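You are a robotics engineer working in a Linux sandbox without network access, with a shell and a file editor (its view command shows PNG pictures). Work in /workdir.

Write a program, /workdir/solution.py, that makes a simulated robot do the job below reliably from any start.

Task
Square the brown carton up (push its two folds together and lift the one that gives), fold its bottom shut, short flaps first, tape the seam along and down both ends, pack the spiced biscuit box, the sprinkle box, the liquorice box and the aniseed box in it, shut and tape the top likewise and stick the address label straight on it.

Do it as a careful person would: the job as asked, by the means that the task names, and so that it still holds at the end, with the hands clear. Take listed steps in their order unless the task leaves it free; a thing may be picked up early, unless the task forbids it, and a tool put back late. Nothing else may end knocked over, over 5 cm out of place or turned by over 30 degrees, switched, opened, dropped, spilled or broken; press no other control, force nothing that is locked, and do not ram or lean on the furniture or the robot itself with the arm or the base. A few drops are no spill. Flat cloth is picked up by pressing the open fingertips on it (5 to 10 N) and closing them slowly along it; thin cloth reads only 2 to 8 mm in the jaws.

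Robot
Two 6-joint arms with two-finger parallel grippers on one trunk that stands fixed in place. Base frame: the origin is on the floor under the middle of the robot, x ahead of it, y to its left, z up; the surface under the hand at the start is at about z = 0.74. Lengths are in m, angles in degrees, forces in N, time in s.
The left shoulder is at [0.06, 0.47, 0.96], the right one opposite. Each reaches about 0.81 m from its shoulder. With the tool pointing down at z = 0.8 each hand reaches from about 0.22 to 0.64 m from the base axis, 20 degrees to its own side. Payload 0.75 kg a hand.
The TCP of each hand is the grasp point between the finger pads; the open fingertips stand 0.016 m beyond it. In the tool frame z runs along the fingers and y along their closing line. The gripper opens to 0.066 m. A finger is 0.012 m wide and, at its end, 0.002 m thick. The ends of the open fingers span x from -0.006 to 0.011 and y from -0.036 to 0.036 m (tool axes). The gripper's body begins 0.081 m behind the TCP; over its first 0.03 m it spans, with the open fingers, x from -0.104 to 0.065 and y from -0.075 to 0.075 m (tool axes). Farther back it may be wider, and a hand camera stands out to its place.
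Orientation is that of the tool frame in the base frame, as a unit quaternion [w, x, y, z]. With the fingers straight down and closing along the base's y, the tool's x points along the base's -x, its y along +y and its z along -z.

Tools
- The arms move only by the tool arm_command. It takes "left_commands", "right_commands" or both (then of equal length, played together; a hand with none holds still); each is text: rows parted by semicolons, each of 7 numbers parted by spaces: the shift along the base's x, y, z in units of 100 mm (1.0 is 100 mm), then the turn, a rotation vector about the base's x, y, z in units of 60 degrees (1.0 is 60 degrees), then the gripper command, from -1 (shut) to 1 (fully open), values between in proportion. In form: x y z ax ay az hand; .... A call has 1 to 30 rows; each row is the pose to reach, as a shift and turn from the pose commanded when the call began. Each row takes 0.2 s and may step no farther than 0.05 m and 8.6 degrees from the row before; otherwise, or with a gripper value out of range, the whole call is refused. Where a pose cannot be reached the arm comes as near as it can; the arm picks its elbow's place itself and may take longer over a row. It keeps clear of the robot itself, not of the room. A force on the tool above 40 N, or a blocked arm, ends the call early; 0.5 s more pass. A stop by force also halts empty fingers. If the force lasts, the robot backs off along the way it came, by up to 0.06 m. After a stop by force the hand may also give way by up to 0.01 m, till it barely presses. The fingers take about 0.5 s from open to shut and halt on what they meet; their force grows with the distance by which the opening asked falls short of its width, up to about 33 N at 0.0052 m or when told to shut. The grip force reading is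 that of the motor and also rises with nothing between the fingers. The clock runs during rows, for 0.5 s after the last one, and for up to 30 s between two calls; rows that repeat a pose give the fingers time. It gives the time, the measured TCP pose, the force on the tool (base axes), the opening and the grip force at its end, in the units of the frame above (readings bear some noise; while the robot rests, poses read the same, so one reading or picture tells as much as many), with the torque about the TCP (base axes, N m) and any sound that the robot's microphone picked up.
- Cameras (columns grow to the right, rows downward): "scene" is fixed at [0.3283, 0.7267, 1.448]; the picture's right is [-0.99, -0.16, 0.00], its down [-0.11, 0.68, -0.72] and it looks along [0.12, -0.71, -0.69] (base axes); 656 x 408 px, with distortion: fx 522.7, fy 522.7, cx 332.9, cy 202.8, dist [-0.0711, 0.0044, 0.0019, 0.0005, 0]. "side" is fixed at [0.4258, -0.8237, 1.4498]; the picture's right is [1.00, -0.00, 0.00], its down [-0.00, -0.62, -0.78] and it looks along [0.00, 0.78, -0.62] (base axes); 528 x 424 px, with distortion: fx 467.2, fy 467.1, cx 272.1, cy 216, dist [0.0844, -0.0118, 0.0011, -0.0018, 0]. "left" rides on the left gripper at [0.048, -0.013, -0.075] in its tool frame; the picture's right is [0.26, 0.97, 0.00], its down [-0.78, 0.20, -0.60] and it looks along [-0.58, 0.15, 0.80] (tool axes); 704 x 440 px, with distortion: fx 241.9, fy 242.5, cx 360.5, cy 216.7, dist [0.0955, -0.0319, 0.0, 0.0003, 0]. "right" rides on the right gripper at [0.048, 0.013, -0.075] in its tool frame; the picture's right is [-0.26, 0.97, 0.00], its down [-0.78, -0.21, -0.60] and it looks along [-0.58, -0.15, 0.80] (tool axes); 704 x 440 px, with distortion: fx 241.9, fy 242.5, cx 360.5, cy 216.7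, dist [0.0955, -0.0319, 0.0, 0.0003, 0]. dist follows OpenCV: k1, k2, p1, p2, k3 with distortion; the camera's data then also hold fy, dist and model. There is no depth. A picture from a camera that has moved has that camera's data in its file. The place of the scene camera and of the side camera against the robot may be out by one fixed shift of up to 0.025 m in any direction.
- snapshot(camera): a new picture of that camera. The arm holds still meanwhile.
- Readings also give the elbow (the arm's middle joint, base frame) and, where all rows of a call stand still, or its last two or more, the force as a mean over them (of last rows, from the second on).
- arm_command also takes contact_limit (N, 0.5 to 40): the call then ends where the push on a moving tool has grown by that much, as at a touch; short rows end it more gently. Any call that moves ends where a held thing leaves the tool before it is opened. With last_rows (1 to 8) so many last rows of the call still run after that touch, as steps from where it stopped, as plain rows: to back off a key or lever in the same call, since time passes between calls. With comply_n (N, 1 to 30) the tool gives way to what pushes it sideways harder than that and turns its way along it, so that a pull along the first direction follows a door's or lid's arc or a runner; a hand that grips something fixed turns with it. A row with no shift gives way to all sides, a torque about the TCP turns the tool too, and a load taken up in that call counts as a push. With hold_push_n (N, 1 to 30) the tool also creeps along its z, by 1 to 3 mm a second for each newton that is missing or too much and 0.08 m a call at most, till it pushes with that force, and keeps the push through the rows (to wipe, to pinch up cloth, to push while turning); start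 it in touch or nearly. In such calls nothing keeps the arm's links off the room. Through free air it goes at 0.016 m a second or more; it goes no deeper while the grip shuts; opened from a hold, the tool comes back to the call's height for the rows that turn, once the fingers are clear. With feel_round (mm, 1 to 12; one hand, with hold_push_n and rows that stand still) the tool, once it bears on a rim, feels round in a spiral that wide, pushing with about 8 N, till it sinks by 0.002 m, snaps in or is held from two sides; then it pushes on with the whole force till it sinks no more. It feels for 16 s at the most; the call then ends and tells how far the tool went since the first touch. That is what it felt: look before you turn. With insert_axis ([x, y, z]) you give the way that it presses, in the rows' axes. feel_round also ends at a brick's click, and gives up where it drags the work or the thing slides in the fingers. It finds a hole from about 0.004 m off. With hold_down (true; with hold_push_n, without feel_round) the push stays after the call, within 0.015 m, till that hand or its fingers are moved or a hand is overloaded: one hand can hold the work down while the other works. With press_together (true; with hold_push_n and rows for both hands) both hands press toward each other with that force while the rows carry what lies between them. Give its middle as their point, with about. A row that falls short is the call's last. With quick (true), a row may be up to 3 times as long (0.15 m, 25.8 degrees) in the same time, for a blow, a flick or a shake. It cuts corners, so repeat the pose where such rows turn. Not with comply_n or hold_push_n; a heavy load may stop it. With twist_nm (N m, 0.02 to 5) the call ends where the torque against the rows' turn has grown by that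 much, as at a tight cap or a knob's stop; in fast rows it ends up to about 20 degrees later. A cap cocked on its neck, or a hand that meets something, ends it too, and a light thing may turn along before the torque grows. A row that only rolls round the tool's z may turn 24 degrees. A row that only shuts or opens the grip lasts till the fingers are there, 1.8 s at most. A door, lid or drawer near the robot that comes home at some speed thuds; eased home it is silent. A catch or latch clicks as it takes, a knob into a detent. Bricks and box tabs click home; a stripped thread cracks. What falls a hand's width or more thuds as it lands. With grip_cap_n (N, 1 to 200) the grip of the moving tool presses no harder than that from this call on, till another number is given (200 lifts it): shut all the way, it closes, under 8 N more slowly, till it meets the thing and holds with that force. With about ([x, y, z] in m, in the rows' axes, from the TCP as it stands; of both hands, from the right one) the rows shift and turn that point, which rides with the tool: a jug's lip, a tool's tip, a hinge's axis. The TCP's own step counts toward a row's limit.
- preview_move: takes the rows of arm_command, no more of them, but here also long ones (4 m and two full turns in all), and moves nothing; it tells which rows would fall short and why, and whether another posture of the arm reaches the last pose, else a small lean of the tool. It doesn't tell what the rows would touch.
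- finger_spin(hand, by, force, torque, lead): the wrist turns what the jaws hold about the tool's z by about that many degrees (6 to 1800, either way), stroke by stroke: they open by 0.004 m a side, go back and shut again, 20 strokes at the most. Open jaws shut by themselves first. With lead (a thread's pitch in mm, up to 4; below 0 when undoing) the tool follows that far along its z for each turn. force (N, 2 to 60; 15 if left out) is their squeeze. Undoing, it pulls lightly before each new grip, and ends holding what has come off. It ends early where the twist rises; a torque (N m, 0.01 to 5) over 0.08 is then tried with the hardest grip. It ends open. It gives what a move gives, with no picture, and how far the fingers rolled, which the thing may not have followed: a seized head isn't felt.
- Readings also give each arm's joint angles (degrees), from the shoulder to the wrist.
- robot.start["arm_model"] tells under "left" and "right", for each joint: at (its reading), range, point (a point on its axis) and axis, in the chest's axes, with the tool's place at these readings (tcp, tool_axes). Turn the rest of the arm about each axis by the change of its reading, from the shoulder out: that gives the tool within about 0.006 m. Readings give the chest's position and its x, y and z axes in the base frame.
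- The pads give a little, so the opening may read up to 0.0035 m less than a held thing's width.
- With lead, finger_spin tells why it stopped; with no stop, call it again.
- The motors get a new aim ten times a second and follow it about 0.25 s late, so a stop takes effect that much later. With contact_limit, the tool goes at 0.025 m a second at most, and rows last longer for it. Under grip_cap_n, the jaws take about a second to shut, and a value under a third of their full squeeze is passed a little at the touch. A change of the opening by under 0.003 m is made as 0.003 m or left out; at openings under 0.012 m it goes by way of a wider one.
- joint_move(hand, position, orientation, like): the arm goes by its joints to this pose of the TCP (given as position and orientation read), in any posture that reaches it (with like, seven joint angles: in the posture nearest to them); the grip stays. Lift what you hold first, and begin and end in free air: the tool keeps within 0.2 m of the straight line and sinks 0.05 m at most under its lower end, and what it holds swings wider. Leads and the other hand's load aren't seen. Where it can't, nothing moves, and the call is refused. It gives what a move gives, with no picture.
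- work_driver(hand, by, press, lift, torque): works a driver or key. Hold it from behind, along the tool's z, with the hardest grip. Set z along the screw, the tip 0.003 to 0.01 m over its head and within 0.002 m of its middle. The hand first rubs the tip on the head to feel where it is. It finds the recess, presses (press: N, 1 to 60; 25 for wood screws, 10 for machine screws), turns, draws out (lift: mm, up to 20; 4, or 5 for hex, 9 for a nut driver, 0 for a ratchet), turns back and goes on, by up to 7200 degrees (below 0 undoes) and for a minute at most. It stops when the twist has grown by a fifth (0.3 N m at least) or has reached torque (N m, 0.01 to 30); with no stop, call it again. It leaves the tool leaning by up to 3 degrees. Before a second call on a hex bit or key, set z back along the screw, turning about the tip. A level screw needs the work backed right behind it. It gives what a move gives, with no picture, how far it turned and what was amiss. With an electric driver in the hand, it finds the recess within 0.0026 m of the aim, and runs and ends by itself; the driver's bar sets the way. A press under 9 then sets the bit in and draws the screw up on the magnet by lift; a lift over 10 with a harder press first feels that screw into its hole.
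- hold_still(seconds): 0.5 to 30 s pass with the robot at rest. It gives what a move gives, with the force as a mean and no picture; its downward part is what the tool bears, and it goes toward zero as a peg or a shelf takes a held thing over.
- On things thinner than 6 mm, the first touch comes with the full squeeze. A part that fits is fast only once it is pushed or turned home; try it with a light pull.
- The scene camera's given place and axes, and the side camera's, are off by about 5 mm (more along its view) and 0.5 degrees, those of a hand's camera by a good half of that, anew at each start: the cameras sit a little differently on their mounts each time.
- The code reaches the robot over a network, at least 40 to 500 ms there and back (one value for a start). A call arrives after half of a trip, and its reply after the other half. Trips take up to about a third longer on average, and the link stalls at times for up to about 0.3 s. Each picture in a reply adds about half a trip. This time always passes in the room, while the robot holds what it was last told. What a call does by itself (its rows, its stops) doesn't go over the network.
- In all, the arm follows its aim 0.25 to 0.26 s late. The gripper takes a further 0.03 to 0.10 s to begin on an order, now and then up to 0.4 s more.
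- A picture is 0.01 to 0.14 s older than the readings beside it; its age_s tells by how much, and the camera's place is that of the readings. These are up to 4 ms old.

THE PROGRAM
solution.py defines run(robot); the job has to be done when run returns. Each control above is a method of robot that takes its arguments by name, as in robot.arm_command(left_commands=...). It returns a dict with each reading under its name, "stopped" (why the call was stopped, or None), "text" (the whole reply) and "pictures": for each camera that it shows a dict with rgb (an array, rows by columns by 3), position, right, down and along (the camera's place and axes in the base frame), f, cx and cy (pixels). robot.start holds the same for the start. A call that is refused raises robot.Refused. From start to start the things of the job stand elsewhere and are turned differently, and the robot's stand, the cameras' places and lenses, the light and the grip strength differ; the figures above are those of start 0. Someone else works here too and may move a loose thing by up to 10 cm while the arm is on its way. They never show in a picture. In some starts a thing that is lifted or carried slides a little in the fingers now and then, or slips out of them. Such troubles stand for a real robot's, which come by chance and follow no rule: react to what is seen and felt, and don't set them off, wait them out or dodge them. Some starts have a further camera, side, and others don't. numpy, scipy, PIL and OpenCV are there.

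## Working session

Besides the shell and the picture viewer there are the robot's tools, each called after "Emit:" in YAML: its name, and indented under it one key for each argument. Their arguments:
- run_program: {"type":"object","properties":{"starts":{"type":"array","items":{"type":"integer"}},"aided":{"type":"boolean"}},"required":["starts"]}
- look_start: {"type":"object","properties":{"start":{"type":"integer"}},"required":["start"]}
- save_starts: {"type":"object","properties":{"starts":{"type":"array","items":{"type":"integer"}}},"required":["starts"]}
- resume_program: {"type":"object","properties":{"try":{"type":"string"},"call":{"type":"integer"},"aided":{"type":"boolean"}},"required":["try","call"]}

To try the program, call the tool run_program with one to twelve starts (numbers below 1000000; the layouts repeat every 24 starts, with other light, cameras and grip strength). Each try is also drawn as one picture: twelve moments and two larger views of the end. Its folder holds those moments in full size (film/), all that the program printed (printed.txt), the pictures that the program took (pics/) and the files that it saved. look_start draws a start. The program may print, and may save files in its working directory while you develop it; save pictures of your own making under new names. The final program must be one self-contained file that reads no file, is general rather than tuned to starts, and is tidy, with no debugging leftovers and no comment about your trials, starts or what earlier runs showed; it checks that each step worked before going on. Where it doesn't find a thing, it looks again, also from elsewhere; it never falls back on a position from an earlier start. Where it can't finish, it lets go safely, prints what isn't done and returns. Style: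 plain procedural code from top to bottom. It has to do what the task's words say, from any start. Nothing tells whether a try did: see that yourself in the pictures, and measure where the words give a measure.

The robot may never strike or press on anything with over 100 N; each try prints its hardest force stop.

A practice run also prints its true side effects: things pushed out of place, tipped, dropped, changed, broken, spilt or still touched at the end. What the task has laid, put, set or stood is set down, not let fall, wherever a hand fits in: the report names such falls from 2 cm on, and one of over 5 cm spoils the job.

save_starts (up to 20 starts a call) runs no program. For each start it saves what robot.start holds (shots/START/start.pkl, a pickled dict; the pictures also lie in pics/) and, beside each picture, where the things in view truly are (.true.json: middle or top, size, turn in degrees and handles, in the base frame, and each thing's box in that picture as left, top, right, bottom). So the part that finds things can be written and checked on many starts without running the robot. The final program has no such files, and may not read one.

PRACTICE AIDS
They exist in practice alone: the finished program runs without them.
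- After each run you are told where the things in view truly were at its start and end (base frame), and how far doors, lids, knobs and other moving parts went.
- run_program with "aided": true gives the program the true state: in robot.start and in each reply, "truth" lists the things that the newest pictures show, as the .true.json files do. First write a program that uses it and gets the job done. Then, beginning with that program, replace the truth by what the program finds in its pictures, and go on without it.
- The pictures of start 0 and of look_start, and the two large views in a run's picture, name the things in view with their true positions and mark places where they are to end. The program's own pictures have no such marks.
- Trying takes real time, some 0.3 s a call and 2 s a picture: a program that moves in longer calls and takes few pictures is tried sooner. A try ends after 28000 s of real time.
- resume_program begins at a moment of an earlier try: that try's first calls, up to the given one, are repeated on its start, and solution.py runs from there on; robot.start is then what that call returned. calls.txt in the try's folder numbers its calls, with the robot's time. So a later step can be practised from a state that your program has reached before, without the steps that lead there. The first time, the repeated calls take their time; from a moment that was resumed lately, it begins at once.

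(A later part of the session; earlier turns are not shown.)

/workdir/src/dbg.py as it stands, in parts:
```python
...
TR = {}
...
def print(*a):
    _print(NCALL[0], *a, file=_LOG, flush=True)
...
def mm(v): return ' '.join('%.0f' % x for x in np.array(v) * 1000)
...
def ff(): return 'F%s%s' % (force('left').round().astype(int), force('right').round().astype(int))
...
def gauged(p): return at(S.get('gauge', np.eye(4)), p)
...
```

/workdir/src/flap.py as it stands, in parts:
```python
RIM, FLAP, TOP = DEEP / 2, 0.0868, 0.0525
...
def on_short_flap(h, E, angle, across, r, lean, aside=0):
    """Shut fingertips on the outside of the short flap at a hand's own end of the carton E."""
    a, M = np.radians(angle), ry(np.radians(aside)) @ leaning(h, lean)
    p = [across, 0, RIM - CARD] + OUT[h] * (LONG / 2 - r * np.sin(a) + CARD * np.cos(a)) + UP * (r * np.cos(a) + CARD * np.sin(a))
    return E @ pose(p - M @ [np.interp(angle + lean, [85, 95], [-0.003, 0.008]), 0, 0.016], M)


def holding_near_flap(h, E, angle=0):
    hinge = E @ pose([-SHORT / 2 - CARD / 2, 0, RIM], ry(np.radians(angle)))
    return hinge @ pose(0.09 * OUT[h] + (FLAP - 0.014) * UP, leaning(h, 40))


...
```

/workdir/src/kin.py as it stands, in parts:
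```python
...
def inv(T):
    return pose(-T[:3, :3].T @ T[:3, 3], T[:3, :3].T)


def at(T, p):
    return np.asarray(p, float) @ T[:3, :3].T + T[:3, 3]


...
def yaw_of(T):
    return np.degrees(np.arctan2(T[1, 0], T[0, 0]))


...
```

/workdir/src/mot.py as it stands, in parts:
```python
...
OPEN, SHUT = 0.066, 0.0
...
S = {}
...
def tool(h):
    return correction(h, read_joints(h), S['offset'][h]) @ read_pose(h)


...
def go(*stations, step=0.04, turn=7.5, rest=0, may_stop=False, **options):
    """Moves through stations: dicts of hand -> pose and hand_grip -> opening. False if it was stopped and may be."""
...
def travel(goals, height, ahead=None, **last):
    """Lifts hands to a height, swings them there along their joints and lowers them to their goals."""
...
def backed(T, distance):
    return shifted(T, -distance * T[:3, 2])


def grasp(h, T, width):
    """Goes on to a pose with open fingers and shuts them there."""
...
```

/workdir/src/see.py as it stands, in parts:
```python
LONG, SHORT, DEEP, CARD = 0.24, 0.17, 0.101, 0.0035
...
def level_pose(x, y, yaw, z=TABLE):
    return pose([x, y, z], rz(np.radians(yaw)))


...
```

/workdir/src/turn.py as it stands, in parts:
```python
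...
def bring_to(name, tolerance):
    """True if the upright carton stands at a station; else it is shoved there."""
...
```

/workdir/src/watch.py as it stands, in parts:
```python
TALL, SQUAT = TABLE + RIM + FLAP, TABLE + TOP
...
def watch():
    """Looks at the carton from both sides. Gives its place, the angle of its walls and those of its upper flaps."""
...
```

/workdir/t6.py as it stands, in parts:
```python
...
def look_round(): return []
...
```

```bash
cd /workdir; cat src/flap.py; cat lg.sh; ./lg.sh 105:2 7 | cut -c1-220 | head -40
```

```text
RIM, FLAP, TOP = DEEP / 2, 0.0868, 0.0525
OUT = {h: np.array([0, -m, 0]) for h, m in MIRROR.items()}


def leaning(h, lean):
    """A hand leaning toward its own end of the carton, with its fingers closing across the carton."""
    a = np.radians(lean)
    return frame(-OUT[h] * np.sin(a) - UP * np.cos(a), x=OUT[h])


def on_short_flap(h, E, angle, across, r, lean, aside=0):
    """Shut fingertips on the outside of the short flap at a hand's own end of the carton E."""
    a, M = np.radians(angle), ry(np.radians(aside)) @ leaning(h, lean)
    p = [across, 0, RIM - CARD] + OUT[h] * (LONG / 2 - r * np.sin(a) + CARD * np.cos(a)) + UP * (r * np.cos(a) + CARD * np.sin(a))
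    return E @ pose(p - M @ [np.interp(angle + lean, [85, 95], [-0.003, 0.008]), 0, 0.016], M)


def holding_near_flap(h, E, angle=0):
    hinge = E @ pose([-SHORT / 2 - CARD / 2, 0, RIM], ry(np.radians(angle)))
    return hinge @ pose(0.09 * OUT[h] + (FLAP - 0.014) * UP, leaning(h, 40))


def on_long_flap(h, E, angle, side):
    """Shut fingertips on the outside of the near (side: -1) or far (1) long flap of the carton E."""
    a, M = np.radians(angle), leaning(h, 40)
    p = 0.06 * OUT[h] + [side * (SHORT / 2 - 0.07 * np.sin(a) + CARD * np.cos(a)), 0, RIM + 0.07 * np.cos(a) + CARD * np.sin(a)]
    return E @ pose(p - M @ [0.008, 0, 0.016], M)


def overbend_right_flap(E, angle):
    """The left hand holds the near flap aside; the right one bends the far flap aside and its short flap far in."""
    hold, high, floppy = holding_near_flap('left', E, angle), E[2, 3] + RIM + FLAP + 0.04, E[2, 3] == TALL
    splay = [on_long_flap('right', E, a, 1) for a in (55, 0, -22)]
    deep = [on_short_flap('right', E, a, 0, np.interp(a, [90, 150], [0.068, 0.06]), np.interp(a, [60, 175], [25, -12]))
            for a in range(-25, 166, 10)]
    square = on_short_flap('right', E, 2, 0.05, 0.06, 25)
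    outside = shifted(square, E[:3, :3] @ OUT['right'] * 0.05)
    travel({'left': backed(hold, 0.05), 'right': shifted(splay[0], 0.07 * UP)}, high, {'left': [hold], 'right': splay}, right_grip=SHUT)
    check_carton()
    grasp('left', hold, CARD)
    go({'left': holding_near_flap('left', E, -10), 'right': shifted(splay[0], 0.03 * UP)}, *[{'right': T} for T in splay[1:]], step=0.012, rest=2)
    dprint('splayed')
    go({'right': shifted(splay[1], 0.01 * UP)}, step=0.02)
    travel({'right': outside if floppy else deep[0]}, high, {'right': deep})
    if floppy:
        first = [on_short_flap('right', E, a, -0.066, 0.068, 25, 20) for a in range(-25, 76, 10)]
        go({'right': square, 'step': 0.012}, {'right': square, 'rows': 2}, {'right': first[0]})
        dprint('sq')
        go(*[{'right': T} for T in first + first[:3:-1]], step=0.012)
        dprint('first')
        deep = deep[4:]
    go(*[{'right': T} for T in deep[:-8]], step=0.012)
    dprint('R90')
    go(*[{'right': T} for T in deep[-8:]], {'right': shifted(deep[-1], E[:3, :3] @ OUT['right'] * 0.012)}, step=0.012, rest=2)
    dprint('Rmax')
    go(*[{'right': T} for T in deep[:-12:-1]], {'left': hold}, step=0.015)
    release('left')
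    dprint('Rrest')


def fold_the_rest(E, angle):
    """The left hand holds its short flap down until the near long flap lies over it; then the far flap follows."""
    high = E[2, 3] + RIM + FLAP + 0.04
    near = [holding_near_flap('right', E, a) for a in np.linspace(-10 if angle < 15 else angle, 50, 6)]
    hold = holding_near_flap('right', E, angle)
    short = [on_short_flap('left', E, a, 0.03, np.interp(a, [30, 90], [0.065, 0.05]), np.interp(a, [0, 80], [30, 45]))
             for a in range(-25, 106, 10)]
    travel({'left': short[0], 'right': backed(hold, 0.05)}, high, {'left': short, 'right': near}, left_grip=SHUT)
    check_carton()
    grasp('right', hold, CARD)
    expect(E, 0, [50, 50, 85, 85], STRAIGHT if E[2, 3] == TALL else FOLDED)
    go({'right': near[0], 'turn': 4}, *[{'left': T} for T in short], step=0.01, rest=1)
    dprint('L')
    for _ in range(4):
        if tool('left')[2, 3] > short[-2][2, 3] and force('left')[2] < 22:
            go(steer({'left': short[-1]}, limit=0.006), rest=1)
            dprint('L')
    go(*[{'right': T} for T in near], turn=4, rest=1)
    dprint('near')
    go({'left': backed(short[-1], 0.07)})
    far = [on_long_flap('left', E, a, 1) for a in range(-45, 96, 10)]
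    travel({'left': far[0]}, high, {'left': far})
    go(*[{'left': T} for T in far], step=0.01, rest=1)
    dprint('far')
    go({'right': holding_near_flap('right', E, 20)}, turn=5)
    release('right', gap=0.03)
    last = [on_long_flap('right', E, a, -1) for a in range(5, 96, 10)]
    travel({'right': last[0]}, high, {'right': last}, right_grip=SHUT)
    go(*[{'right': T} for T in last], step=0.01, rest=2)
    dprint('both')
    go(*[{'left': far[k - 1], 'right': last[k - 1]} for k in range(-1, -7, -1)], step=0.015)
    dprint('rest')


def fold_flaps():
    E, _, flaps = watch()
    if min(flaps[:2]) > 32:
        return True
    if not bring_to('fold' if E[2, 3] == TALL else 'pack', 0.045):
        return False
    if max(flaps[:2]) < 12:
        overbend_right_flap(E, max(flaps[0], -20))
        expect(E, 0, [flaps[0], -12, flaps[2], 85], STRAIGHT if E[2, 3] == TALL else FOLDED)
        E, _, flaps = watch()
    fold_the_rest(E, np.clip(flaps[0], -20, 50))
    return False
#!/bin/bash
# lg.sh run:start from to  (step numbers)
d=runs/$(printf %03d ${1%:*})_start${1#*:}
grep -v '^[0-9]*    \. ' $d/log.txt | grep -v 'bare \[0\.[ 0]*0\.[ 0]*0\.[ 0.]*\]' | sed -n "/== ${2:-0} /,/== ${3:-99} /p" | sed -e 's/(the readings are from.*//' -e 's/the force on the tool passed its limit//' -e 's/~//g' -e 's/  */ /g' -e 's/\[ /[/g' | grep -v 'Trouble: a move was cut short: stopped' | cut -c1-${W:-150}
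141 == 7 fold the bottom shut t=262
149 grasp 2.5 | C[256 -115 877] y-71 t90 w81 L0 R-0 F-2 B-3 F[-1 5 -1][0 0 0]
150 splayed | C[266 -113 880] y-67 t91 w78 L0 R-0 F-10 B-14 F[2 1 2][-10 -4 0]
153 sq | C[259 -114 878] y-71 t87 w85 L0 R0 F-5 B-5 F[0 0 2][6 2 -1]
154 first | C[249 -117 877] y-73 t86 w95 L0 R3 F-4 B-5 F[-2 0 1][0 0 -3]
155 R90 | C[250 -117 877] y-72 t87 w129 L0 R6 F-5 B-5 F[-2 1 1][-2 -3 2]
156 STOP stopped in row 8 (right hand): at 52 N 
167 watch q0.29 tall [331 -41] y-13 a-7 [-5 -2 3 -4] ERR 24 79 y-35.2 | C[221 -87 876] y-68 t90 w102 L0 R3 F1 B-5 F[-4 3 -2][-6 1 -4]
172 watch q0.33 tall [338 -33] y-15 a-4 [-7 -1 5 -7] ERR 29 85 y-36.7 | C[221 -87 876] y-68 t90 w102 L0 R3 F1 B-5 F[0 0 -2][0 0 -2]
172 Trouble: the carton cannot be made out
183 watch q0.31 tall [332 -41] y-13 a-7 [-6 0 3 -3] ERR 24 79 y-34.7 | C[221 -87 876] y-68 t90 w101 L0 R3 F1 B-5 F[-5 2 -3][-5 0 -3]
188 watch q0.33 tall [338 -36] y-14 a-6 [-8 0 4 -5] ERR 30 84 y-36.0 | C[221 -87 876] y-68 t90 w101 L0 R3 F1 B-5 F[0 0 -3][-1 0 -2]
188 Trouble: the carton cannot be made out
199 watch q0.31 tall [333 -40] y-12 a-7 [-6 -1 4 -2] ERR 23 78 y-35.4 | C[222 -86 876] y-67 t90 w101 L0 R3 F1 B-5 F[-4 2 -2][-6 1 -2]
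204 watch q0.31 tall [338 -37] y-14 a-6 [-8 0 4 -5] ERR 30 83 y-36.9 | C[222 -86 876] y-67 t90 w101 L0 R3 F1 B-5 F[0 0 -3][0 0 -2]
204 Trouble: the carton cannot be made out
215 watch q0.32 tall [334 -39] y-12 a-6 [-7 -2 4 -3] ERR 25 79 y-35.3 | C[222 -86 876] y-67 t90 w100 L0 R3 F1 B-5 F[-4 3 -2][-3 0 -1]
220 watch q0.33 tall [340 -33] y-14 a-2 [-9 0 6 0] ERR 29 81 y-37.0 | C[222 -86 876] y-67 t90 w100 L0 R3 F1 B-5 F[2 0 -2][0 0 -3]
220 Trouble: the carton cannot be made out
231 watch q0.32 tall [334 -39] y-12 a-7 [-7 -1 5 -2] ERR 24 79 y-34.9 | C[222 -86 876] y-67 t90 w100 L0 R3 F1 B-5 F[-4 2 -3][-6 1 -3]
236 watch q0.32 tall [341 -37] y-14 a-6 [-8 0 4 -4] ERR 32 83 y-37.0 | C[222 -86 876] y-67 t90 w100 L0 R3 F1 B-5 F[0 0 -3][0 1 -3]
236 Trouble: the carton cannot be made out
247 watch q0.32 tall [334 -38] y-12 a-6 [-6 -1 5 -2] ERR 24 77 y-34.8 | C[222 -85 876] y-67 t90 w100 L0 R3 F1 B-5 F[-5 3 -3][-6 1 -3]
252 watch q0.32 tall [341 -36] y-14 a-6 [-10 0 6 6] ERR 32 82 y-36.8 | C[222 -85 876] y-67 t90 w100 L0 R3 F1 B-5 F[0 1 -3][0 -2 -3]
252 Trouble: the carton cannot be made out
252 NOT DONE fold the bottom shut
```

```bash
cd /workdir; ./lg.sh 105:8 7 | cut -c1-220 | head -50; cat src/dbg.py
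```

```text
173 == 7 fold the bottom shut t=261
182 grasp 2.4 | C[263 -108 877] y-72 t90 w80 L0 R-0 F-0 B-0 F[-2 6 0][0 -1 0]
183 splayed | C[274 -104 878] y-67 t91 w77 L0 R-0 F-9 B-14 F[4 -1 2][-12 -5 0]
186 sq | C[267 -106 877] y-71 t87 w85 L0 R0 F-5 B-3 F[0 0 1][6 2 0]
187 first | C[258 -109 876] y-73 t85 w93 L0 R2 F-3 B-3 F[-1 2 0][2 2 -2]
188 R90 | C[259 -108 876] y-72 t86 w128 L0 R6 F-4 B-3 F[-2 2 1][-4 -6 0]
189 STOP stopped in row 9 (right hand): at 51 N 
200 watch q0.92 tall [299 -23] y24 a11 [-2 -4 2 2] ERR 0 2 y-1.2 | C[227 -74 876] y-65 t90 w99 L0 R3 F0 B-3 F[-5 2 -2][-5 0 -3]
207 caged | C[233 -62 876] y-61 t90 w89 L0 R3 F0 B2 F[-2 6 1][0 -8 3]
208 shoved | C[260 -107 876] y-70 t90 w79 L-1 R3 F0 B0 F[-6 6 -1][3 4 0]
214 watch q0.87 tall [344 -92] y19 a-9 [0 1 1 -1] ERR -1 -0 y0.6 | C[260 -107 876] y-71 t90 w79 L-1 R3 F0 B0 F[6 -4 2][-5 -1 -4]
223 grasp 2.4 | C[261 -107 876] y-71 t90 w79 L-1 R3 F1 B0 F[0 1 0][0 -1 0]
224 splayed | C[267 -102 879] y-66 t91 w76 L-1 R3 F-9 B-16 F[2 1 0][-10 -5 0]
227 sq | C[258 -105 878] y-70 t87 w81 L-1 R3 F-5 B-4 F[-1 2 1][5 2 0]
228 first | C[250 -107 877] y-72 t85 w89 L-1 R3 F-3 B-4 F[0 0 1][1 0 -3]
229 R90 | C[251 -107 877] y-70 t87 w124 L-1 R7 F-4 B-4 F[-1 1 1][-3 -6 -1]
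230 STOP stopped in row 8 (right hand): at 47 N 
241 watch q0.57 tall [331 -14] y1 a19 [-4 30 6 2] ERR 22 53 y-24.7 | C[227 -98 876] y-64 t90 w102 L-1 R5 F-1 B-3 F[0 1 0][-5 0 -4]
246 watch q0.75 tall [257 -83] y54 a-8 [11 -2 3 -4] ERR -31 -48 y28.4 | C[228 -98 876] y-64 t90 w102 L-1 R5 F-1 B-3 F[2 -1 0][-1 -1 -4]
253 caged | C[241 -94 876] y-57 t90 w73 L-1 R5 F-1 B-3 F[-2 6 0][-2 -3 0]
254 shoved | C[288 -104 876] y-76 t90 w70 L-1 R5 F-1 B-3 F[-7 6 1][5 3 0]
260 watch q0.85 tall [372 -110] y13 a-17 [-1 -4 1 -5] ERR -3 0 y-0.4 | C[288 -104 876] y-76 t90 w70 L-1 R5 F-1 B-3 F[7 -3 3][-6 0 -3]
268 grasp 2.4 | C[287 -105 877] y-76 t90 w71 L-1 R5 F-1 B-3 F[-2 4 0][-1 -1 1]
269 splayed | C[296 -101 877] y-73 t90 w71 L-1 R5 F-9 B-16 F[5 -5 1][-12 -4 0]
272 sq | C[290 -103 877] y-76 t86 w77 L-1 R5 F-4 B-4 F[2 -4 0][5 3 0]
273 first | C[282 -105 876] y-77 t85 w90 L-1 R6 F-3 B-4 F[1 -3 0][3 2 -2]
274 R90 | C[283 -104 876] y-76 t85 w120 L-1 R9 F-3 B-4 F[1 -2 -1][-4 -4 0]
275 STOP stopped in row 9 (right hand): at 52 N 
286 watch q0.47 tall [360 -51] y-0 a-14 [-2 20 -4 -6] ERR 22 44 y-22.0 | C[254 -73 876] y-68 t90 w99 L-1 R6 F-0 B-4 F[-5 3 -3][-6 1 -4]
291 watch q0.89 tall [327 -26] y21 a10 [-3 -5 2 5] ERR -1 2 y-0.8 | C[254 -73 876] y-68 t90 w99 L-1 R6 F-0 B-4 F[1 0 -2][0 -1 -4]
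299 caged | C[248 -56 876] y-63 t90 w83 L-1 R6 F-0 B-4 F[-3 4 1][-3 -4 -1]
300 shoved | C[262 -112 876] y-70 t90 w80 L-1 R6 F-0 B-4 F[-6 7 0][2 4 0]
306 watch q0.88 tall [346 -94] y19 a-7 [-1 -3 1 8] ERR -1 1 y-0.5 | C[262 -112 876] y-70 t90 w80 L-1 R6 F-0 B-4 F[7 -4 3][-5 0 -4]
315 grasp 2.4 | C[263 -111 876] y-71 t90 w80 L-1 R6 F-0 B-4 F[-1 2 0][0 0 1]
316 splayed | C[285 -107 882] y-64 t89 w76 L-1 R6 F-8 B-11 F[3 6 -1][-12 -5 -2]
319 sq | C[271 -112 881] y-70 t87 w84 L-1 R6 F-5 B-4 F[-1 3 -1][5 2 0]
320 first | C[270 -109 879] y-70 t85 w89 L-1 R31 F-4 B-4 F[-1 3 -2][0 0 -2]
321 R90 | C[269 -109 879] y-67 t90 w95 L-1 R70 F-8 B-4 F[-1 3 -1][-2 -5 8]
322 Rmax | C[254 -120 880] y-77 t91 w86 L-1 R143 F-8 B-4 F[1 -2 -4][0 12 5]
324 Rrest | C[268 -112 876] y-71 t90 w88 L-1 R79 F-2 B-4 F[2 -6 2][4 4 0]
329 watch q0.90 tall [350 -85] y19 a-0 [-2 -4 1 85] ERR -1 0 y-0.0 | C[268 -112 876] y-71 t90 w88 L-1 R79 F-2 B-4 F[-7 2 -3][2 1 -2]
338 grasp 2.4 | C[268 -113 877] y-71 t90 w88 L-1 R79 F-2 B-4 F[1 1 2][-1 0 0]
339 L | C[285 -116 876] y-82 t90 w87 L60 R79 F-6 B-4 F[2 -2 12][4 0 0]
340 L | C[281 -116 876] y-80 t90 w88 L79 R79 F-6 B-4 F[-1 2 8][4 1 1]
341 L | C[280 -116 876] y-79 t89 w92 L99 R79 F-6 B-4 F[1 0 7][4 2 0]
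342 near | C[278 -107 876] y-73 t90 w88 L106 R85 F45 B-4 F[2 -2 6][-4 -1 4]
345 far | C[271 -119 876] y-69 t90 w89 L89 R89 F49 B75 F[4 -2 8][-3 -4 2]
349 both | C[269 -118 876] y-67 t90 w88 L90 R90 F90 B81 F[4 0 6][-5 -2 10]
350 rest | C[266 -124 876] y-65 t90 w89 L88 R88 F46 B47 F[-2 3 -2][5 3 -1]
350 NOT DONE fold the bottom shut


# ---- development only ----
import pickle, os, sys, traceback, time as _time
np.set_printoptions(precision=3, suppress=True, linewidth=200)
TR = {}
NCALL = [0]
_LOG = open('log.txt', 'w')
_print = print
def print(*a):
    _print(NCALL[0], *a, file=_LOG, flush=True)
_call = call
def call(name, **args):
    r = _call(name, **args)
    NCALL[0] += 1
    if r.get('heard') and any(k not in ('rip', 'snap') for k in str(r['heard']).replace(',', ' ').split()): print('  heard', r['heard'])
    if name in ('arm_command', 'joint_move'):
        if r['stopped']: print('  STOP', r['stopped'][:110])
        for l in r['text'].split('\n'):
            if not any(l.startswith(k) for k in ('stop', 'heard', 'time', 'left_', 'right_', 'chest', 'left joints', 'right joints')): print('  TEXT', l[:200], *[(read_joints(h).round(), S['q'][h].round()) for h in HANDS if h in l])
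    for t in r.get('truth', []) or []:
        o = TR.get(t['name'])
        if o and 'centre' in t and ('box' in t['name'] or t['name'] in ('brown carton', 'blue tape gun', 'label feeder')):
            d = np.linalg.norm(np.subtract(o['centre'], t['centre']))
            if d > 0.008 and t['name'].split()[-2] not in S.get('what', '') and not ('tape' in t['name'] and 'tape' in S.get('what', '')) and (t['name'] != 'brown carton' or 'room' in S.get('what', '') or 'find' in S.get('what', '')):
                print('  MOVED since', o['t'], t['name'][:14], o['centre'], t['centre'], o['yaw'], t['yaw'])
        TR[t['name']] = dict(t, t=NCALL[0])
    return r
def mark(name):
    pickle.dump({'S': {k: v for k, v in S.items() if k not in ('robot', 'read', 'views', 'watched', 'carried')}, 'n': NCALL[0], 'TR': TR}, open('mark_%s.pkl' % name, 'wb'))
def ang(n):
    t = TR.get('brown carton ' + n)
    return '?' if t is None else '%.0f' % t['now'] + ('' if t['t'] == NCALL[0] else '~')
def mm(v): return ' '.join('%.0f' % x for x in np.array(v) * 1000)
def fl():
    if 'brown carton' not in TR: return ''
    c = TR['brown carton']
    return 'C[%s] y%.0f t%.0f w%s ' % (mm(c['centre']), c['yaw'], c['tilt'], ang('left wall')) + ' '.join(k + ang(s + ' ' + S.get('end', 'bottom') + ' flap') for k, s in zip('LRFB', ('left', 'right', 'front', 'back')))
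def ff(): return 'F%s%s' % (force('left').round().astype(int), force('right').round().astype(int))
def dprint(n): print(' ', n, '|', fl(), ff())
def show(n, quiet=0): print('   .', n, 'w', ang('left wall'), ff())
def gauged(p): return at(S.get('gauge', np.eye(4)), p)
def st(aim):
    s = ''
    g = TR.get('blue tape gun')
    if g and g['t'] == NCALL[0]:
        c = gauged(g['centre']); T = tool('right') @ inv(ON_HANDLE)
        d = unit(c - gauged(g['handles'][0])); Z = unit(T[:3, 2] - d * (d @ T[:3, 2]))
        G = pose(c, frame(Z, x=rot(Z, -np.degrees(np.arctan2(0.0175, 0.0935))) @ d))
        s = mm(at(inv(S['E']), at(G, ROLLER)) - [0, 0, TOP])
    print('   .', mm(aim), '|', mm(roller(S['E'], tool('right'))), '|', s, '|', mm(TR['brown carton']['centre'][:2]) if TR else '', 'F%.0f' % force('right')[2], 'M%.2f' % (np.array(S['read']['right_ft_torque']) @ S['E'][:3, 0]), S['read'].get('heard') or '')
KEEP = []
_look = look
def look(c):
    v = _look(c)
    KEEP.append(dict({k: x for k, x in v.items() if k != 'rgb'}, TR=dict(TR), n=NCALL[0], tag=S.get('what'), maybe=list(S.get('maybe', [])), gauge=S.get('gauge')))
    return v
def keep(): pickle.dump(KEEP, open('views.pkl', 'wb'))
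```

```bash
cd /workdir; for s in 1 18 0 2; do echo "--- 103:$s"; ./lg.sh 103:$s 7 8 | cut -c1-150 | grep -v watch | head -14; done; ls old | tail -5; git log --oneline 2>/dev/null | head -3; ls runs/103_start1 | head -30
```

```text
--- 103:1
147 == 7 fold the bottom shut t=223
154 grasp 2.4 | C[258 -116 876] y-70 t90 w78 L0 R-0 F-1 B-2 F[-2 5 1][0 0 2]
155 sq | C[258 -116 877] y-70 t90 w83 L0 R0 F-1 B-2 F[-2 5 1][5 2 -1]
156 first | C[259 -116 877] y-70 t90 w90 L0 R30 F-1 B-3 F[-2 3 -1][2 0 -1]
157 R90 | C[261 -115 876] y-69 t90 w90 L0 R76 F-1 B-3 F[-1 4 0][-3 -6 4]
158 Rmax | C[251 -121 876] y-78 t90 w86 L0 R142 F-2 B-5 F[1 -3 1][-2 13 8]
160 Rrest | C[260 -118 876] y-71 t90 w87 L0 R79 F-2 B-4 F[2 -6 1][4 3 0]
172 grasp 2.4 | C[259 -118 876] y-71 t90 w87 L0 R79 F-2 B-4 F[0 -1 2][0 -1 3]
173 L | C[265 -118 876] y-73 t90 w87 L74 R79 F-2 B-5 F[0 2 13][0 -2 3]
174 L | C[264 -118 876] y-72 t90 w88 L95 R79 F-2 B-5 F[1 -1 5][1 -1 2]
175 near | C[262 -120 876] y-68 t90 w88 L97 R85 F46 B-4 F[0 0 5][-4 -3 2]
178 far | C[259 -124 876] y-67 t90 w89 L89 R89 F49 B78 F[2 0 7][0 -2 3]
182 both | C[256 -123 876] y-67 t90 w88 L90 R90 F90 B82 F[2 0 6][-1 0 8]
183 rest | C[255 -126 876] y-66 t90 w89 L88 R88 F44 B47 F[-1 1 -3][5 2 0]
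--- 103:18
145 == 7 fold the bottom shut t=249
153 grasp 2.2 | C[276 -100 877] y-74 t90 w78 L0 R-0 F1 B-0 F[-2 6 0][0 0 1]
154 sq | C[276 -100 877] y-74 t90 w84 L0 R1 F1 B-0 F[-1 4 0][4 2 -1]
155 first | C[276 -101 877] y-74 t90 w92 L0 R30 F1 B-0 F[-1 5 0][4 3 -1]
156 R90 | C[277 -100 876] y-73 t90 w92 L0 R76 F1 B-0 F[-1 4 0][-3 -6 4]
157 Rmax | C[266 -105 876] y-81 t90 w86 L0 R142 F-0 B-3 F[0 -2 0][0 14 8]
159 Rrest | C[272 -104 876] y-75 t90 w88 L0 R80 F1 B-3 F[2 -6 0][5 5 0]
169 bare [0.01 0. 0. 0. ] | C[272 -104 876] y-75 t90 w88 L0 R80 F1 B-3 F[1 0 3][0 0 2]
172 grasp 2.5 | C[274 -104 877] y-75 t90 w87 L0 R80 F1 B-3 F[0 0 3][-3 -2 -1]
173 L | C[281 -105 877] y-77 t90 w87 L71 R80 F-0 B-3 F[2 -1 14][-3 -4 -1]
174 L | C[277 -104 877] y-75 t90 w88 L96 R80 F-0 B-3 F[0 0 6][-2 -1 0]
175 near | C[277 -102 876] y-76 t90 w88 L98 R85 F46 B-3 F[1 0 6][-5 -2 3]
178 far | C[272 -110 876] y-73 t90 w89 L89 R89 F49 B82 F[3 0 8][-5 -3 3]
182 both | C[273 -109 876] y-71 t90 w88 L90 R90 F89 B87 F[2 0 6][-1 1 6]
--- 103:0
164 == 7 fold the bottom shut t=252
173 grasp 2.3 | C[259 -103 876] y-73 t90 w79 L0 R-0 F-1 B-2 F[0 0 5][0 -1 2]
174 sq | C[259 -103 876] y-73 t90 w86 L0 R0 F-1 B-2 F[0 0 4][4 2 0]
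175 first | C[255 -104 876] y-73 t90 w102 L0 R2 F-1 B-2 F[-1 0 2][1 0 -3]
176 R90 | C[257 -104 876] y-73 t90 w129 L0 R5 F-2 B-2 F[-1 2 3][-3 -5 1]
177 STOP stopped in row 8 (right hand): at 56 N 
192 Trouble: the carton cannot be made out
207 Trouble: the carton cannot be made out
222 Trouble: the carton cannot be made out
237 Trouble: the carton cannot be made out
252 Trouble: the carton cannot be made out
267 Trouble: the carton cannot be made out
267 NOT DONE fold the bottom shut
--- 103:2
130 == 7 fold the bottom shut t=240
138 grasp 2.5 | C[256 -119 877] y-71 t90 w81 L0 R-0 F-1 B-2 F[-1 5 0][0 0 2]
139 sq | C[256 -120 877] y-71 t90 w86 L0 R0 F-1 B-2 F[-2 5 0][6 2 0]
140 first | C[256 -120 877] y-71 t90 w91 L0 R31 F-1 B-2 F[-1 3 1][0 0 -2]
141 R90 | C[258 -119 876] y-70 t90 w92 L0 R76 F-1 B-2 F[0 5 0][-3 -7 4]
142 Rmax | C[248 -125 876] y-78 t90 w86 L0 R142 F-1 B-5 F[1 -4 0][0 13 8]
144 Rrest | C[256 -122 876] y-72 t90 w88 L0 R88 F-1 B-4 F[2 -6 0][4 4 0]
156 grasp 2.5 | C[256 -122 876] y-72 t90 w88 L0 R80 F-1 B-4 F[1 0 2][0 -1 5]
157 L | C[264 -122 876] y-76 t90 w87 L74 R80 F-2 B-4 F[-2 2 13][1 -4 5]
158 L | C[262 -122 876] y-75 t90 w88 L95 R80 F-2 B-4 F[0 0 6][1 -2 4]
159 near | C[263 -121 876] y-75 t90 w88 L96 R85 F47 B-4 F[0 -1 7][-4 -1 2]
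162 far | C[255 -132 876] y-70 t90 w89 L88 R88 F50 B39 F[8 3 19][-4 -6 0]
166 both | C[247 -130 876] y-68 t90 w88 L90 R90 F90 B78 F[3 -1 6][-2 0 7]
167 rest | C[247 -137 876] y-65 t90 w88 L88 R88 F46 B45 F[-3 3 -2][5 2 0]
src9
calls.txt
film
film.png
log.txt
mark_0.pkl
mark_1.pkl
mark_10.pkl
mark_11.pkl
mark_12.pkl
mark_13.pkl
mark_14.pkl
mark_15.pkl
mark_16.pkl
mark_2.pkl
mark_3.pkl
mark_4.pkl
mark_5.pkl
mark_6.pkl
mark_7.pkl
mark_8.pkl
mark_9.pkl
pics
printed.txt
solution.py
views.pkl
```

```bash
cd /workdir; for s in 18 0 3 4 5 6; do echo "--- 105:$s"; ./lg.sh 105:$s 7 8 | cut -c1-150 | grep -v watch | head -7; done
```

```text
--- 105:18
143 == 7 fold the bottom shut t=248
150 grasp 2.2 | C[276 -105 876] y-74 t90 w80 L0 R-0 F1 B-0 F[-3 6 0][1 1 1]
151 splayed | C[286 -101 877] y-71 t90 w78 L0 R-0 F-9 B-15 F[4 -4 1][-11 -4 0]
154 sq | C[280 -103 876] y-74 t86 w86 L0 R0 F-5 B-4 F[1 -4 0][5 1 0]
155 first | C[272 -105 876] y-75 t83 w98 L0 R3 F-2 B-4 F[1 -3 1][4 2 -1]
156 R90 | C[274 -104 876] y-75 t84 w129 L0 R5 F-3 B-4 F[0 -2 0][-3 -5 1]
157 STOP stopped in row 9 (right hand): at 47 N 
--- 105:0
148 == 7 fold the bottom shut t=237
157 grasp 2.3 | C[259 -104 876] y-73 t90 w79 L0 R-0 F-1 B-1 F[0 -1 2][0 0 2]
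158 splayed | C[268 -100 880] y-68 t91 w77 L0 R-0 F-10 B-16 F[1 5 -1][-11 -5 0]
161 sq | C[261 -102 879] y-72 t86 w85 L0 R0 F-5 B-4 F[0 2 -2][4 2 0]
162 first | C[255 -103 878] y-73 t84 w94 L0 R2 F-3 B-4 F[-1 3 0][2 1 -1]
163 R90 | C[255 -103 878] y-72 t85 w128 L0 R6 F-4 B-4 F[-1 3 -1][-3 -4 0]
164 STOP stopped in row 8 (right hand): at 53 N 
--- 105:3
149 == 7 fold the bottom shut t=244
157 grasp 2.7 | C[257 -115 876] y-70 t90 w80 L0 R-0 F-0 B-3 F[-1 2 0][0 0 0]
158 splayed | C[266 -110 877] y-66 t90 w79 L0 R-0 F-9 B-14 F[2 5 -1][-10 -5 -1]
161 sq | C[260 -113 877] y-69 t87 w83 L0 R0 F-5 B-6 F[0 3 0][4 2 0]
162 first | C[252 -116 877] y-70 t87 w88 L0 R4 F-5 B-6 F[0 3 0][1 1 -3]
163 R90 | C[254 -115 877] y-69 t87 w126 L0 R9 F-5 B-6 F[-1 3 0][-2 -5 1]
164 STOP stopped in row 8 (right hand): at 52 N 
--- 105:4
147 == 7 fold the bottom shut t=262
155 grasp 2.4 | C[259 -108 876] y-71 t90 w78 L0 R-0 F-1 B-1 F[0 1 3][0 -1 -1]
156 splayed | C[267 -106 880] y-67 t91 w78 L0 R-0 F-10 B-15 F[1 4 0][-10 -4 0]
159 sq | C[262 -107 879] y-70 t87 w83 L0 R0 F-5 B-4 F[0 3 -1][3 2 0]
160 first | C[256 -108 878] y-71 t84 w88 L0 R1 F-3 B-4 F[0 2 0][1 1 -4]
161 R90 | C[257 -108 878] y-70 t85 w126 L0 R6 F-4 B-4 F[-1 3 0][-2 -5 1]
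162 STOP stopped in row 8 (right hand): at 50 N 
--- 105:5
206 == 7 fold the bottom shut t=327
215 grasp 2.4 | C[260 -106 877] y-71 t90 w78 L0 R-0 F-0 B-1 F[-1 4 0][0 0 1]
216 splayed | C[270 -103 880] y-66 t91 w74 L0 R-0 F-10 B-14 F[3 2 1][-11 -5 0]
219 sq | C[260 -105 878] y-71 t87 w85 L0 R0 F-5 B-3 F[0 2 0][6 2 1]
220 first | C[253 -107 878] y-72 t85 w91 L0 R2 F-4 B-3 F[-2 2 0][0 1 -3]
221 R90 | C[255 -107 878] y-71 t86 w127 L0 R6 F-4 B-3 F[-2 3 1][-2 -3 1]
222 STOP stopped in row 8 (right hand): at 46 N 
--- 105:6
155 == 7 fold the bottom shut t=232
164 grasp 2.4 | C[261 -111 876] y-73 t90 w82 L0 R-0 F0 B1 F[-2 6 -1][-1 0 1]
165 splayed | C[273 -105 877] y-67 t90 w78 L0 R-0 F-8 B-11 F[2 -3 1][-10 -3 1]
168 sq | C[267 -108 876] y-72 t85 w85 L0 R0 F-4 B-2 F[0 -2 0][5 3 0]
169 first | C[256 -111 876] y-74 t84 w92 L0 R4 F-3 B-1 F[0 -2 0][3 1 -1]
170 R90 | C[259 -110 876] y-72 t85 w127 L0 R8 F-3 B-1 F[0 -2 1][-2 -5 1]
171 STOP stopped in row 9 (right hand): at 50 N 
```

```bash
cd /workdir; cat xb.py; cat sh.py; cat build.py; cat src/devrun.py; diff <(sed -n '/^def overbend_right_flap/,/^def fold_flaps/p' runs/103_start1/solution.py) <(sed -n '/^def overbend_right_flap/,/^def fold_flaps/p' src/flap.py) | grep '^<'
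```

```text
# experiment build: python3 xb.py file.py [@run:start:mark] ; file.py defines run(robot) or exp()
import sys,subprocess
subprocess.run(['python3','build.py']+sys.argv[2:])
s=open('solution.py').read()+'\n'+open(sys.argv[1]).read()+'''
def run(robot):
    begin(robot)
    for t in robot.start.get('truth', []) or []: TR[t['name']] = dict(t, t=0)
    if RESUME is not None:
        old = pickle.loads(RESUME)
        S.update(old['S']); NCALL[0] = old['n']
        for k, v in old['TR'].items(): TR.setdefault(k, v)
    try: exp()
    except Exception: print(traceback.format_exc()); _print('crash')
    keep()
'''
open('solution.py','w').write(s);compile(s,'s','exec')
# usage: sh.py run cols scale [index list or camera filter]
from dev import *
d=sorted(glob.glob('runs/%03d_*'%int(sys.argv[1].split(':')[0])))
if ':' in sys.argv[1]: d=[x for x in d if x.endswith('start'+sys.argv[1].split(':')[1])]
d=d[0]
fs=[f for f in sorted(glob.glob(d+'/pics/*.png')) if '/000_' not in f]
sel=sys.argv[4:]
if sel and sel[0]=='film': fs=sorted(glob.glob(d+'/film/*.png'));sel=sel[1:]
if sel and sel[0]=='own': fs=sorted(glob.glob(d+'/*.png')+glob.glob(d+'/*.jpg'));fs=[f for f in fs if 'film' not in f];sel=sel[1:]
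if sel and not sel[0].lstrip('-').replace(':','').replace('-','').isdigit(): fs=[f for f in fs if sel[0] in os.path.basename(f)];sel=sel[1:]
if sel:
    o=[]
    for s in sel:
        if ':' in s: o+=fs[slice(*[int(x) if x else None for x in s.split(':')])]
        else: o.append(fs[int(s)])
    fs=o
print(len(fs))
mont([gam(cv2.imread(f),0.75) for f in fs],'v/a.png',int(sys.argv[2]),float(sys.argv[3]),[os.path.basename(f) for f in fs])
import sys,glob,os,pickle,re
# usage: build.py [stop=N] [@run:start:mark] | final
P='kin cam mot see dbg sq stand flap turn tape pack label find watch start job devrun'.split()
A=sys.argv[1:]
if 'final' in A: P=[p for p in P if p not in ('dbg','devrun')]
s=''.join(open('/workdir/src/%s.py'%p).read() for p in P)
if 'final' in A:
    s=re.sub(r'^ +(dprint|st|show|mark)\(.*\n','',s,flags=re.M)
else:
    b=None
    for a in A:
        if a[0]=='@':
            r,st,m=a[1:].split(':')
            d=glob.glob('/workdir/runs/%03d_start%s'%(int(r),st))[0]
            b=open(d+'/mark_%s.pkl'%m,'rb').read();print('resume',os.path.basename(d),pickle.loads(b)['n'])
    s+='\nSTOP_AT = %d\nRESUME = %r\n'%(([int(a[5:]) for a in A if a.startswith('stop=')]+[99])[0],b)
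open('/workdir/solution.py','w').write(s)
compile(s,'solution.py','exec')


_carton_state = carton_state
def carton_state(views):
    q, state = _carton_state(views)
    s = ''
    if state:
        level, p = state
        s = '%s [%s] y%.0f a%.0f %s' % ({TABLE: 'lying', TALL: 'tall', SQUAT: 'squat'}[level], mm(p[:2]), p[2], p[3], p[4:8].round().astype(int))
        if 'brown carton' in TR:
            c = TR['brown carton']; walls = carton_shape(level)(p)[[0, 3]].mean(1)
            e = min((w - gauged(c['centre']) for w in walls), key=np.linalg.norm)
            s += ' ERR %s y%.1f' % (mm(e[:2]), (p[2] - c['yaw'] - yaw_of(S.get('gauge', np.eye(4)))) % 180 - 90)
        S['E'] = level_pose(*p[:3], level)
    dprint('watch q%.2f %s' % (q, s))
    return q, state
_calibrate = calibrate
def calibrate(views, place, *a):
    r = _calibrate(views, place, *a)
    if 'brown carton' in TR:
        c = TR['brown carton']; T = level_pose(*c['centre'][:2], c['yaw'] + 90)
        S['gauge'] = r[0] @ inv(T); print('  gauge', mm((r[0] - T)[:2, 3]), '%.1f' % yaw_of(S['gauge']))
    return r
def run(robot):
    begin(robot)
    for t in robot.start.get('truth', []) or []: TR[t['name']] = dict(t, t=0)
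    if RESUME is not None:
        old = pickle.loads(RESUME)
        S.update(old['S']); NCALL[0] = old['n']
        for k, v in old['TR'].items(): TR.setdefault(k, v)
    try:
        for k, (what, *step) in enumerate(JOB):
            if k < S.get('step', 0): continue
            S.update(step=k, what=what, end='top' if k > 9 else 'bottom'); mark(str(k))
            if k >= STOP_AT: break
            print('== %d %s t=%.0f' % (k, what, S['read']['time']))
            if not persist(*step):
                print('NOT DONE', what); _print('NOT DONE', what)
                break
        else:
            _print('all done'); print('ALL DONE')
        persist(withdraw)
    except Exception:
        print(traceback.format_exc()); _print('crash')
    keep()
<     """The left hand holds the carton by its near flap while the right one bends its short flap far in."""
<     travel({'left': backed(hold, 0.05), 'right': outside if floppy else deep[0]}, high, {'left': [hold], 'right': deep}, right_grip=SHUT)
<     go(*[{'right': T} for T in deep[-8:]], {'right': shifted(deep[-1], E[:3, :3] @ OUT['right'] * 0.02)}, step=0.012, rest=2)
<     go(*[{'right': T} for T in deep[:-12:-1]], step=0.015)
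<     near = [holding_near_flap('right', E, a) for a in np.linspace(angle, 50, 6)]
<     travel({'left': short[0], 'right': backed(near[0], 0.05)}, high, {'left': short, 'right': near}, left_grip=SHUT)
<     grasp('right', near[0], CARD)
<     go(*[{'left': T} for T in short], step=0.01, rest=1)
<     far = [on_long_flap('left', E, a, 1) for a in range(-25, 96, 10)]
```

View /workdir/runs/105_start2/film.png

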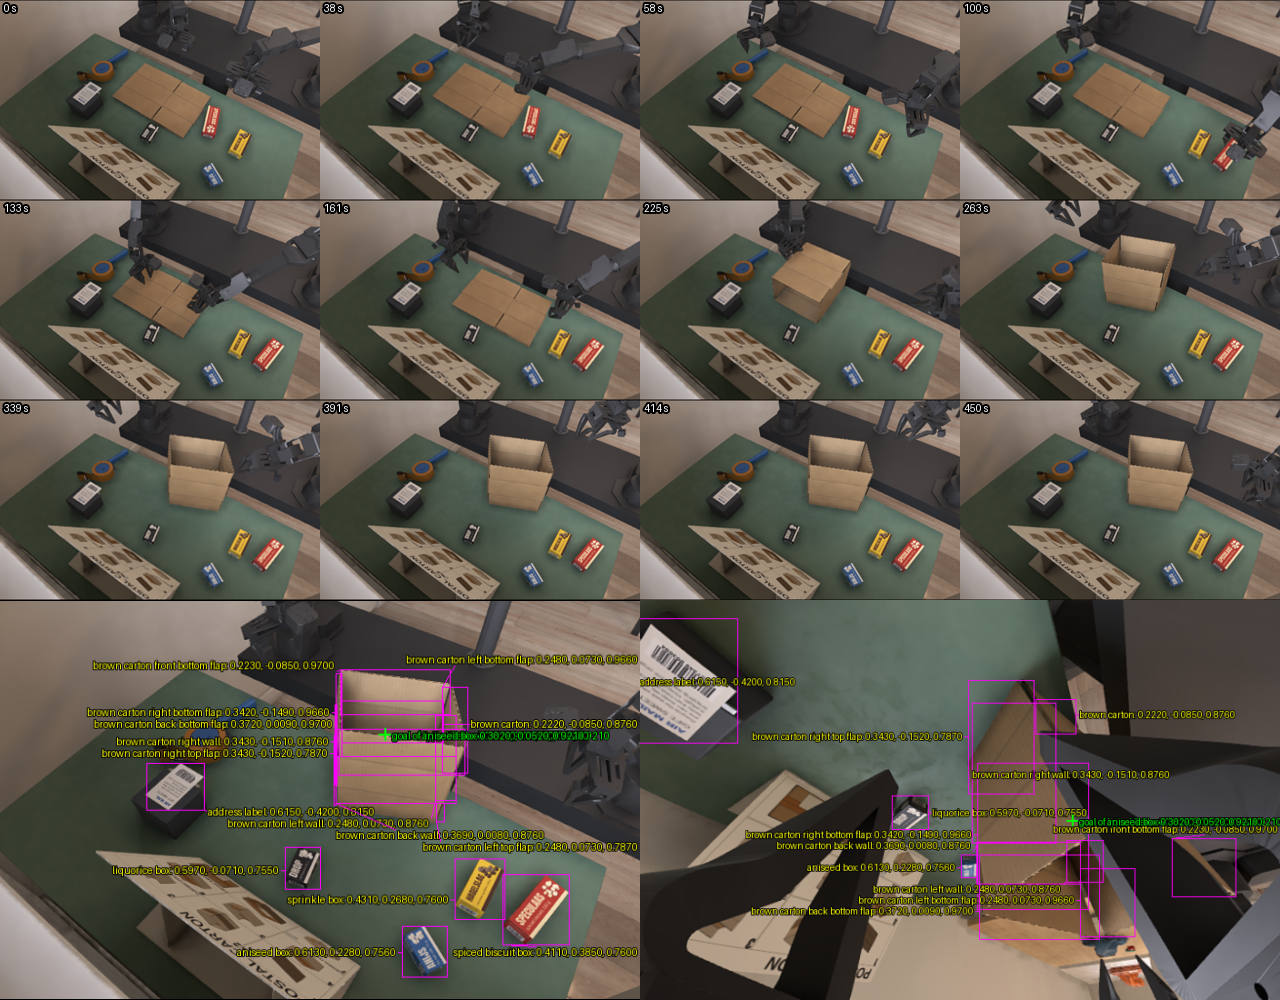

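```bash
cd /workdir; cat > x.py <<'EOF'
def fine(tag):
    c = TR['brown carton']; n = lambda k: TR['brown carton ' + k]['now']
    C = level_pose(*gauged(c['centre'])[:2], c['yaw'] + 90 + yaw_of(S['gauge']), TALL)
    tip = at(inv(C), at(tool('right'), [0, 0, 0.016]))
    print(tag, 'w%.1f R%.1f L%.1f F%.1f B%.1f t%.1f y%.1f' % (n('left wall'), n('right bottom flap'), n('left bottom flap'), n('front bottom flap'), n('back bottom flap'), c['tilt'], c['yaw']), 'tip', mm(tip), ff())
def exp():
    S['end'] = 'bottom'
    E, _, flaps = watch()
    bring_to('fold', 0.045)
    E, _, flaps = watch()
    hold, high = holding_near_flap('left', E, flaps[0]), E[2, 3] + RIM + FLAP + 0.04
    first = lambda a, x=-0.066: on_short_flap('right', E, a, x, 0.068, 25, 20)
    travel({'left': backed(hold, 0.05), 'right': first(-30)}, high, {'left': [hold]}, right_grip=SHUT)
    look_round()
    grasp('left', hold, CARD)
    fine('held')
    for x, top in ((-0.066, 30), (-0.074, 60)):
        for a in list(range(-25, top + 1, 5)) + [top // 2, 0, -30]:
            go({'right': first(a, x)}, step=0.012, rest=1)
            fine('x%.3f a%d' % (x, a))
EOF
python3 xb.py x.py @105:0:7
```

```text
resume 105_start0 148
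```

Emit:
resume_program:
  try: "105_start0"
  call: 148
  aided: true

```text
start 0: the program ran to its end; ended at 291 s after 50 calls; force stops 0; side effects: parcel front bottom is still touched; picture: runs/106_start0/film.png
truly, at the start (base frame, m): brown carton middle [0.339, -0.108, 0.742], turned -88.0 degrees; spiced biscuit box middle [0.395, 0.128, 0.76], turned 179.0 degrees; brown carton inside top [0.294, -0.109, 0.828], turned -88.0 degrees; sprinkle box middle [0.26, 0.277, 0.76], turned -170.0 degrees; liquorice box middle [0.46, 0.296, 0.755], turned -80.0 degrees; aniseed box middle [0.536, 0.037, 0.756], turned 128.0 degrees; address label middle [0.635, -0.374, 0.815], turned -123.0 degrees; brown carton back wall middle [0.343, -0.278, 0.752], turned to 178.0 degrees (shut 90.0, open 0.0); brown carton back top flap middle [0.437, -0.276, 0.752], turned to 0.0 degrees (shut 90.0, open 0.0); brown carton front top flap middle [0.432, -0.106, 0.742], turned to 0.0 degrees (shut 90.0, open 0.0); brown carton left wall middle [0.338, -0.073, 0.749], turned to 2.0 degrees (shut 90.0, open 0.0); brown carton right wall middle [0.344, -0.313, 0.745], turned to 2.0 degrees (shut 90.0, open 0.0); brown carton left top flap middle [0.428, -0.071, 0.749], turned to 0.0 degrees (shut 90.0, open 0.0); brown carton right top flap middle [0.434, -0.311, 0.745], turned to -0.0 degrees (shut 90.0, open 0.0); brown carton back bottom flap middle [0.249, -0.28, 0.752], turned to 0.0 degrees (shut 90.0, open 0.0); brown carton front bottom flap middle [0.245, -0.111, 0.742], turned to 0.0 degrees (shut 90.0, open 0.0)
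truly, at the end (base frame, m): brown carton middle [0.259, -0.105, 0.876], turned -72.0 degrees; spiced biscuit box middle [0.414, 0.398, 0.76], turned 19.0 degrees; brown carton inside top [0.342, -0.079, 0.921], turned -72.0 degrees; sprinkle box middle [0.26, 0.277, 0.76], turned -170.0 degrees; liquorice box middle [0.46, 0.296, 0.755], turned -80.0 degrees; aniseed box middle [0.559, 0.328, 0.756], turned 104.0 degrees; address label middle [0.635, -0.374, 0.815], turned -123.0 degrees; brown carton front bottom flap middle [0.258, -0.105, 0.97], turned to -1.3 degrees (shut 90.0, open 0.0); brown carton right bottom flap middle [0.376, -0.183, 0.963], turned to 22.4 degrees (shut 90.0, open 0.0); brown carton left bottom flap middle [0.307, 0.034, 0.966], turned to 0.0 degrees (shut 90.0, open 0.0); brown carton right wall middle [0.38, -0.199, 0.876], turned to 87.0 degrees (shut 90.0, open 0.0); brown carton left wall middle [0.307, 0.034, 0.876], turned to 87.0 degrees (shut 90.0, open 0.0); brown carton back bottom flap middle [0.43, -0.06, 0.97], turned to -3.6 degrees (shut 90.0, open 0.0); brown carton right top flap middle [0.38, -0.199, 0.787], turned to -0.0 degrees (shut 90.0, open 0.0); brown carton front top flap middle [0.259, -0.105, 0.783], turned to 0.2 degrees (shut 90.0, open 0.0); brown carton back wall middle [0.427, -0.061, 0.876], turned to 93.0 degrees (shut 90.0, open 0.0)
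truly, parts that move: brown carton back wall turns from 90 (shut) to 0 (open) degrees: 178 at the start, 45 to 178 on the way, 93 at the end; brown carton back top flap turns from 90 (shut) to 0 (open) degrees: 0 at the start, 0 to 2.4 on the way, 1.4 at the end; brown carton front top flap turns from 90 (shut) to 0 (open) degrees: 0 at the start, 0 to 0.5 on the way, 0.2 at the end; brown carton left wall turns from 90 (shut) to 0 (open) degrees: 2 at the start, 2 to 135 on the way, 87 at the end; brown carton right wall turns from 90 (shut) to 0 (open) degrees: 2 at the start, 2 to 135 on the way, 87 at the end; brown carton left top flap turns from 90 (shut) to 0 (open) degrees: 0 at the start, 0 to 0 on the way, 0 at the end; brown carton right top flap turns from 90 (shut) to 0 (open) degrees: -0 at the start, -0 to -0 on the way, -0 at the end; brown carton back bottom flap turns from 90 (shut) to 0 (open) degrees: 0 at the start, -14.7 to 0.6 on the way, -3.6 at the end
```

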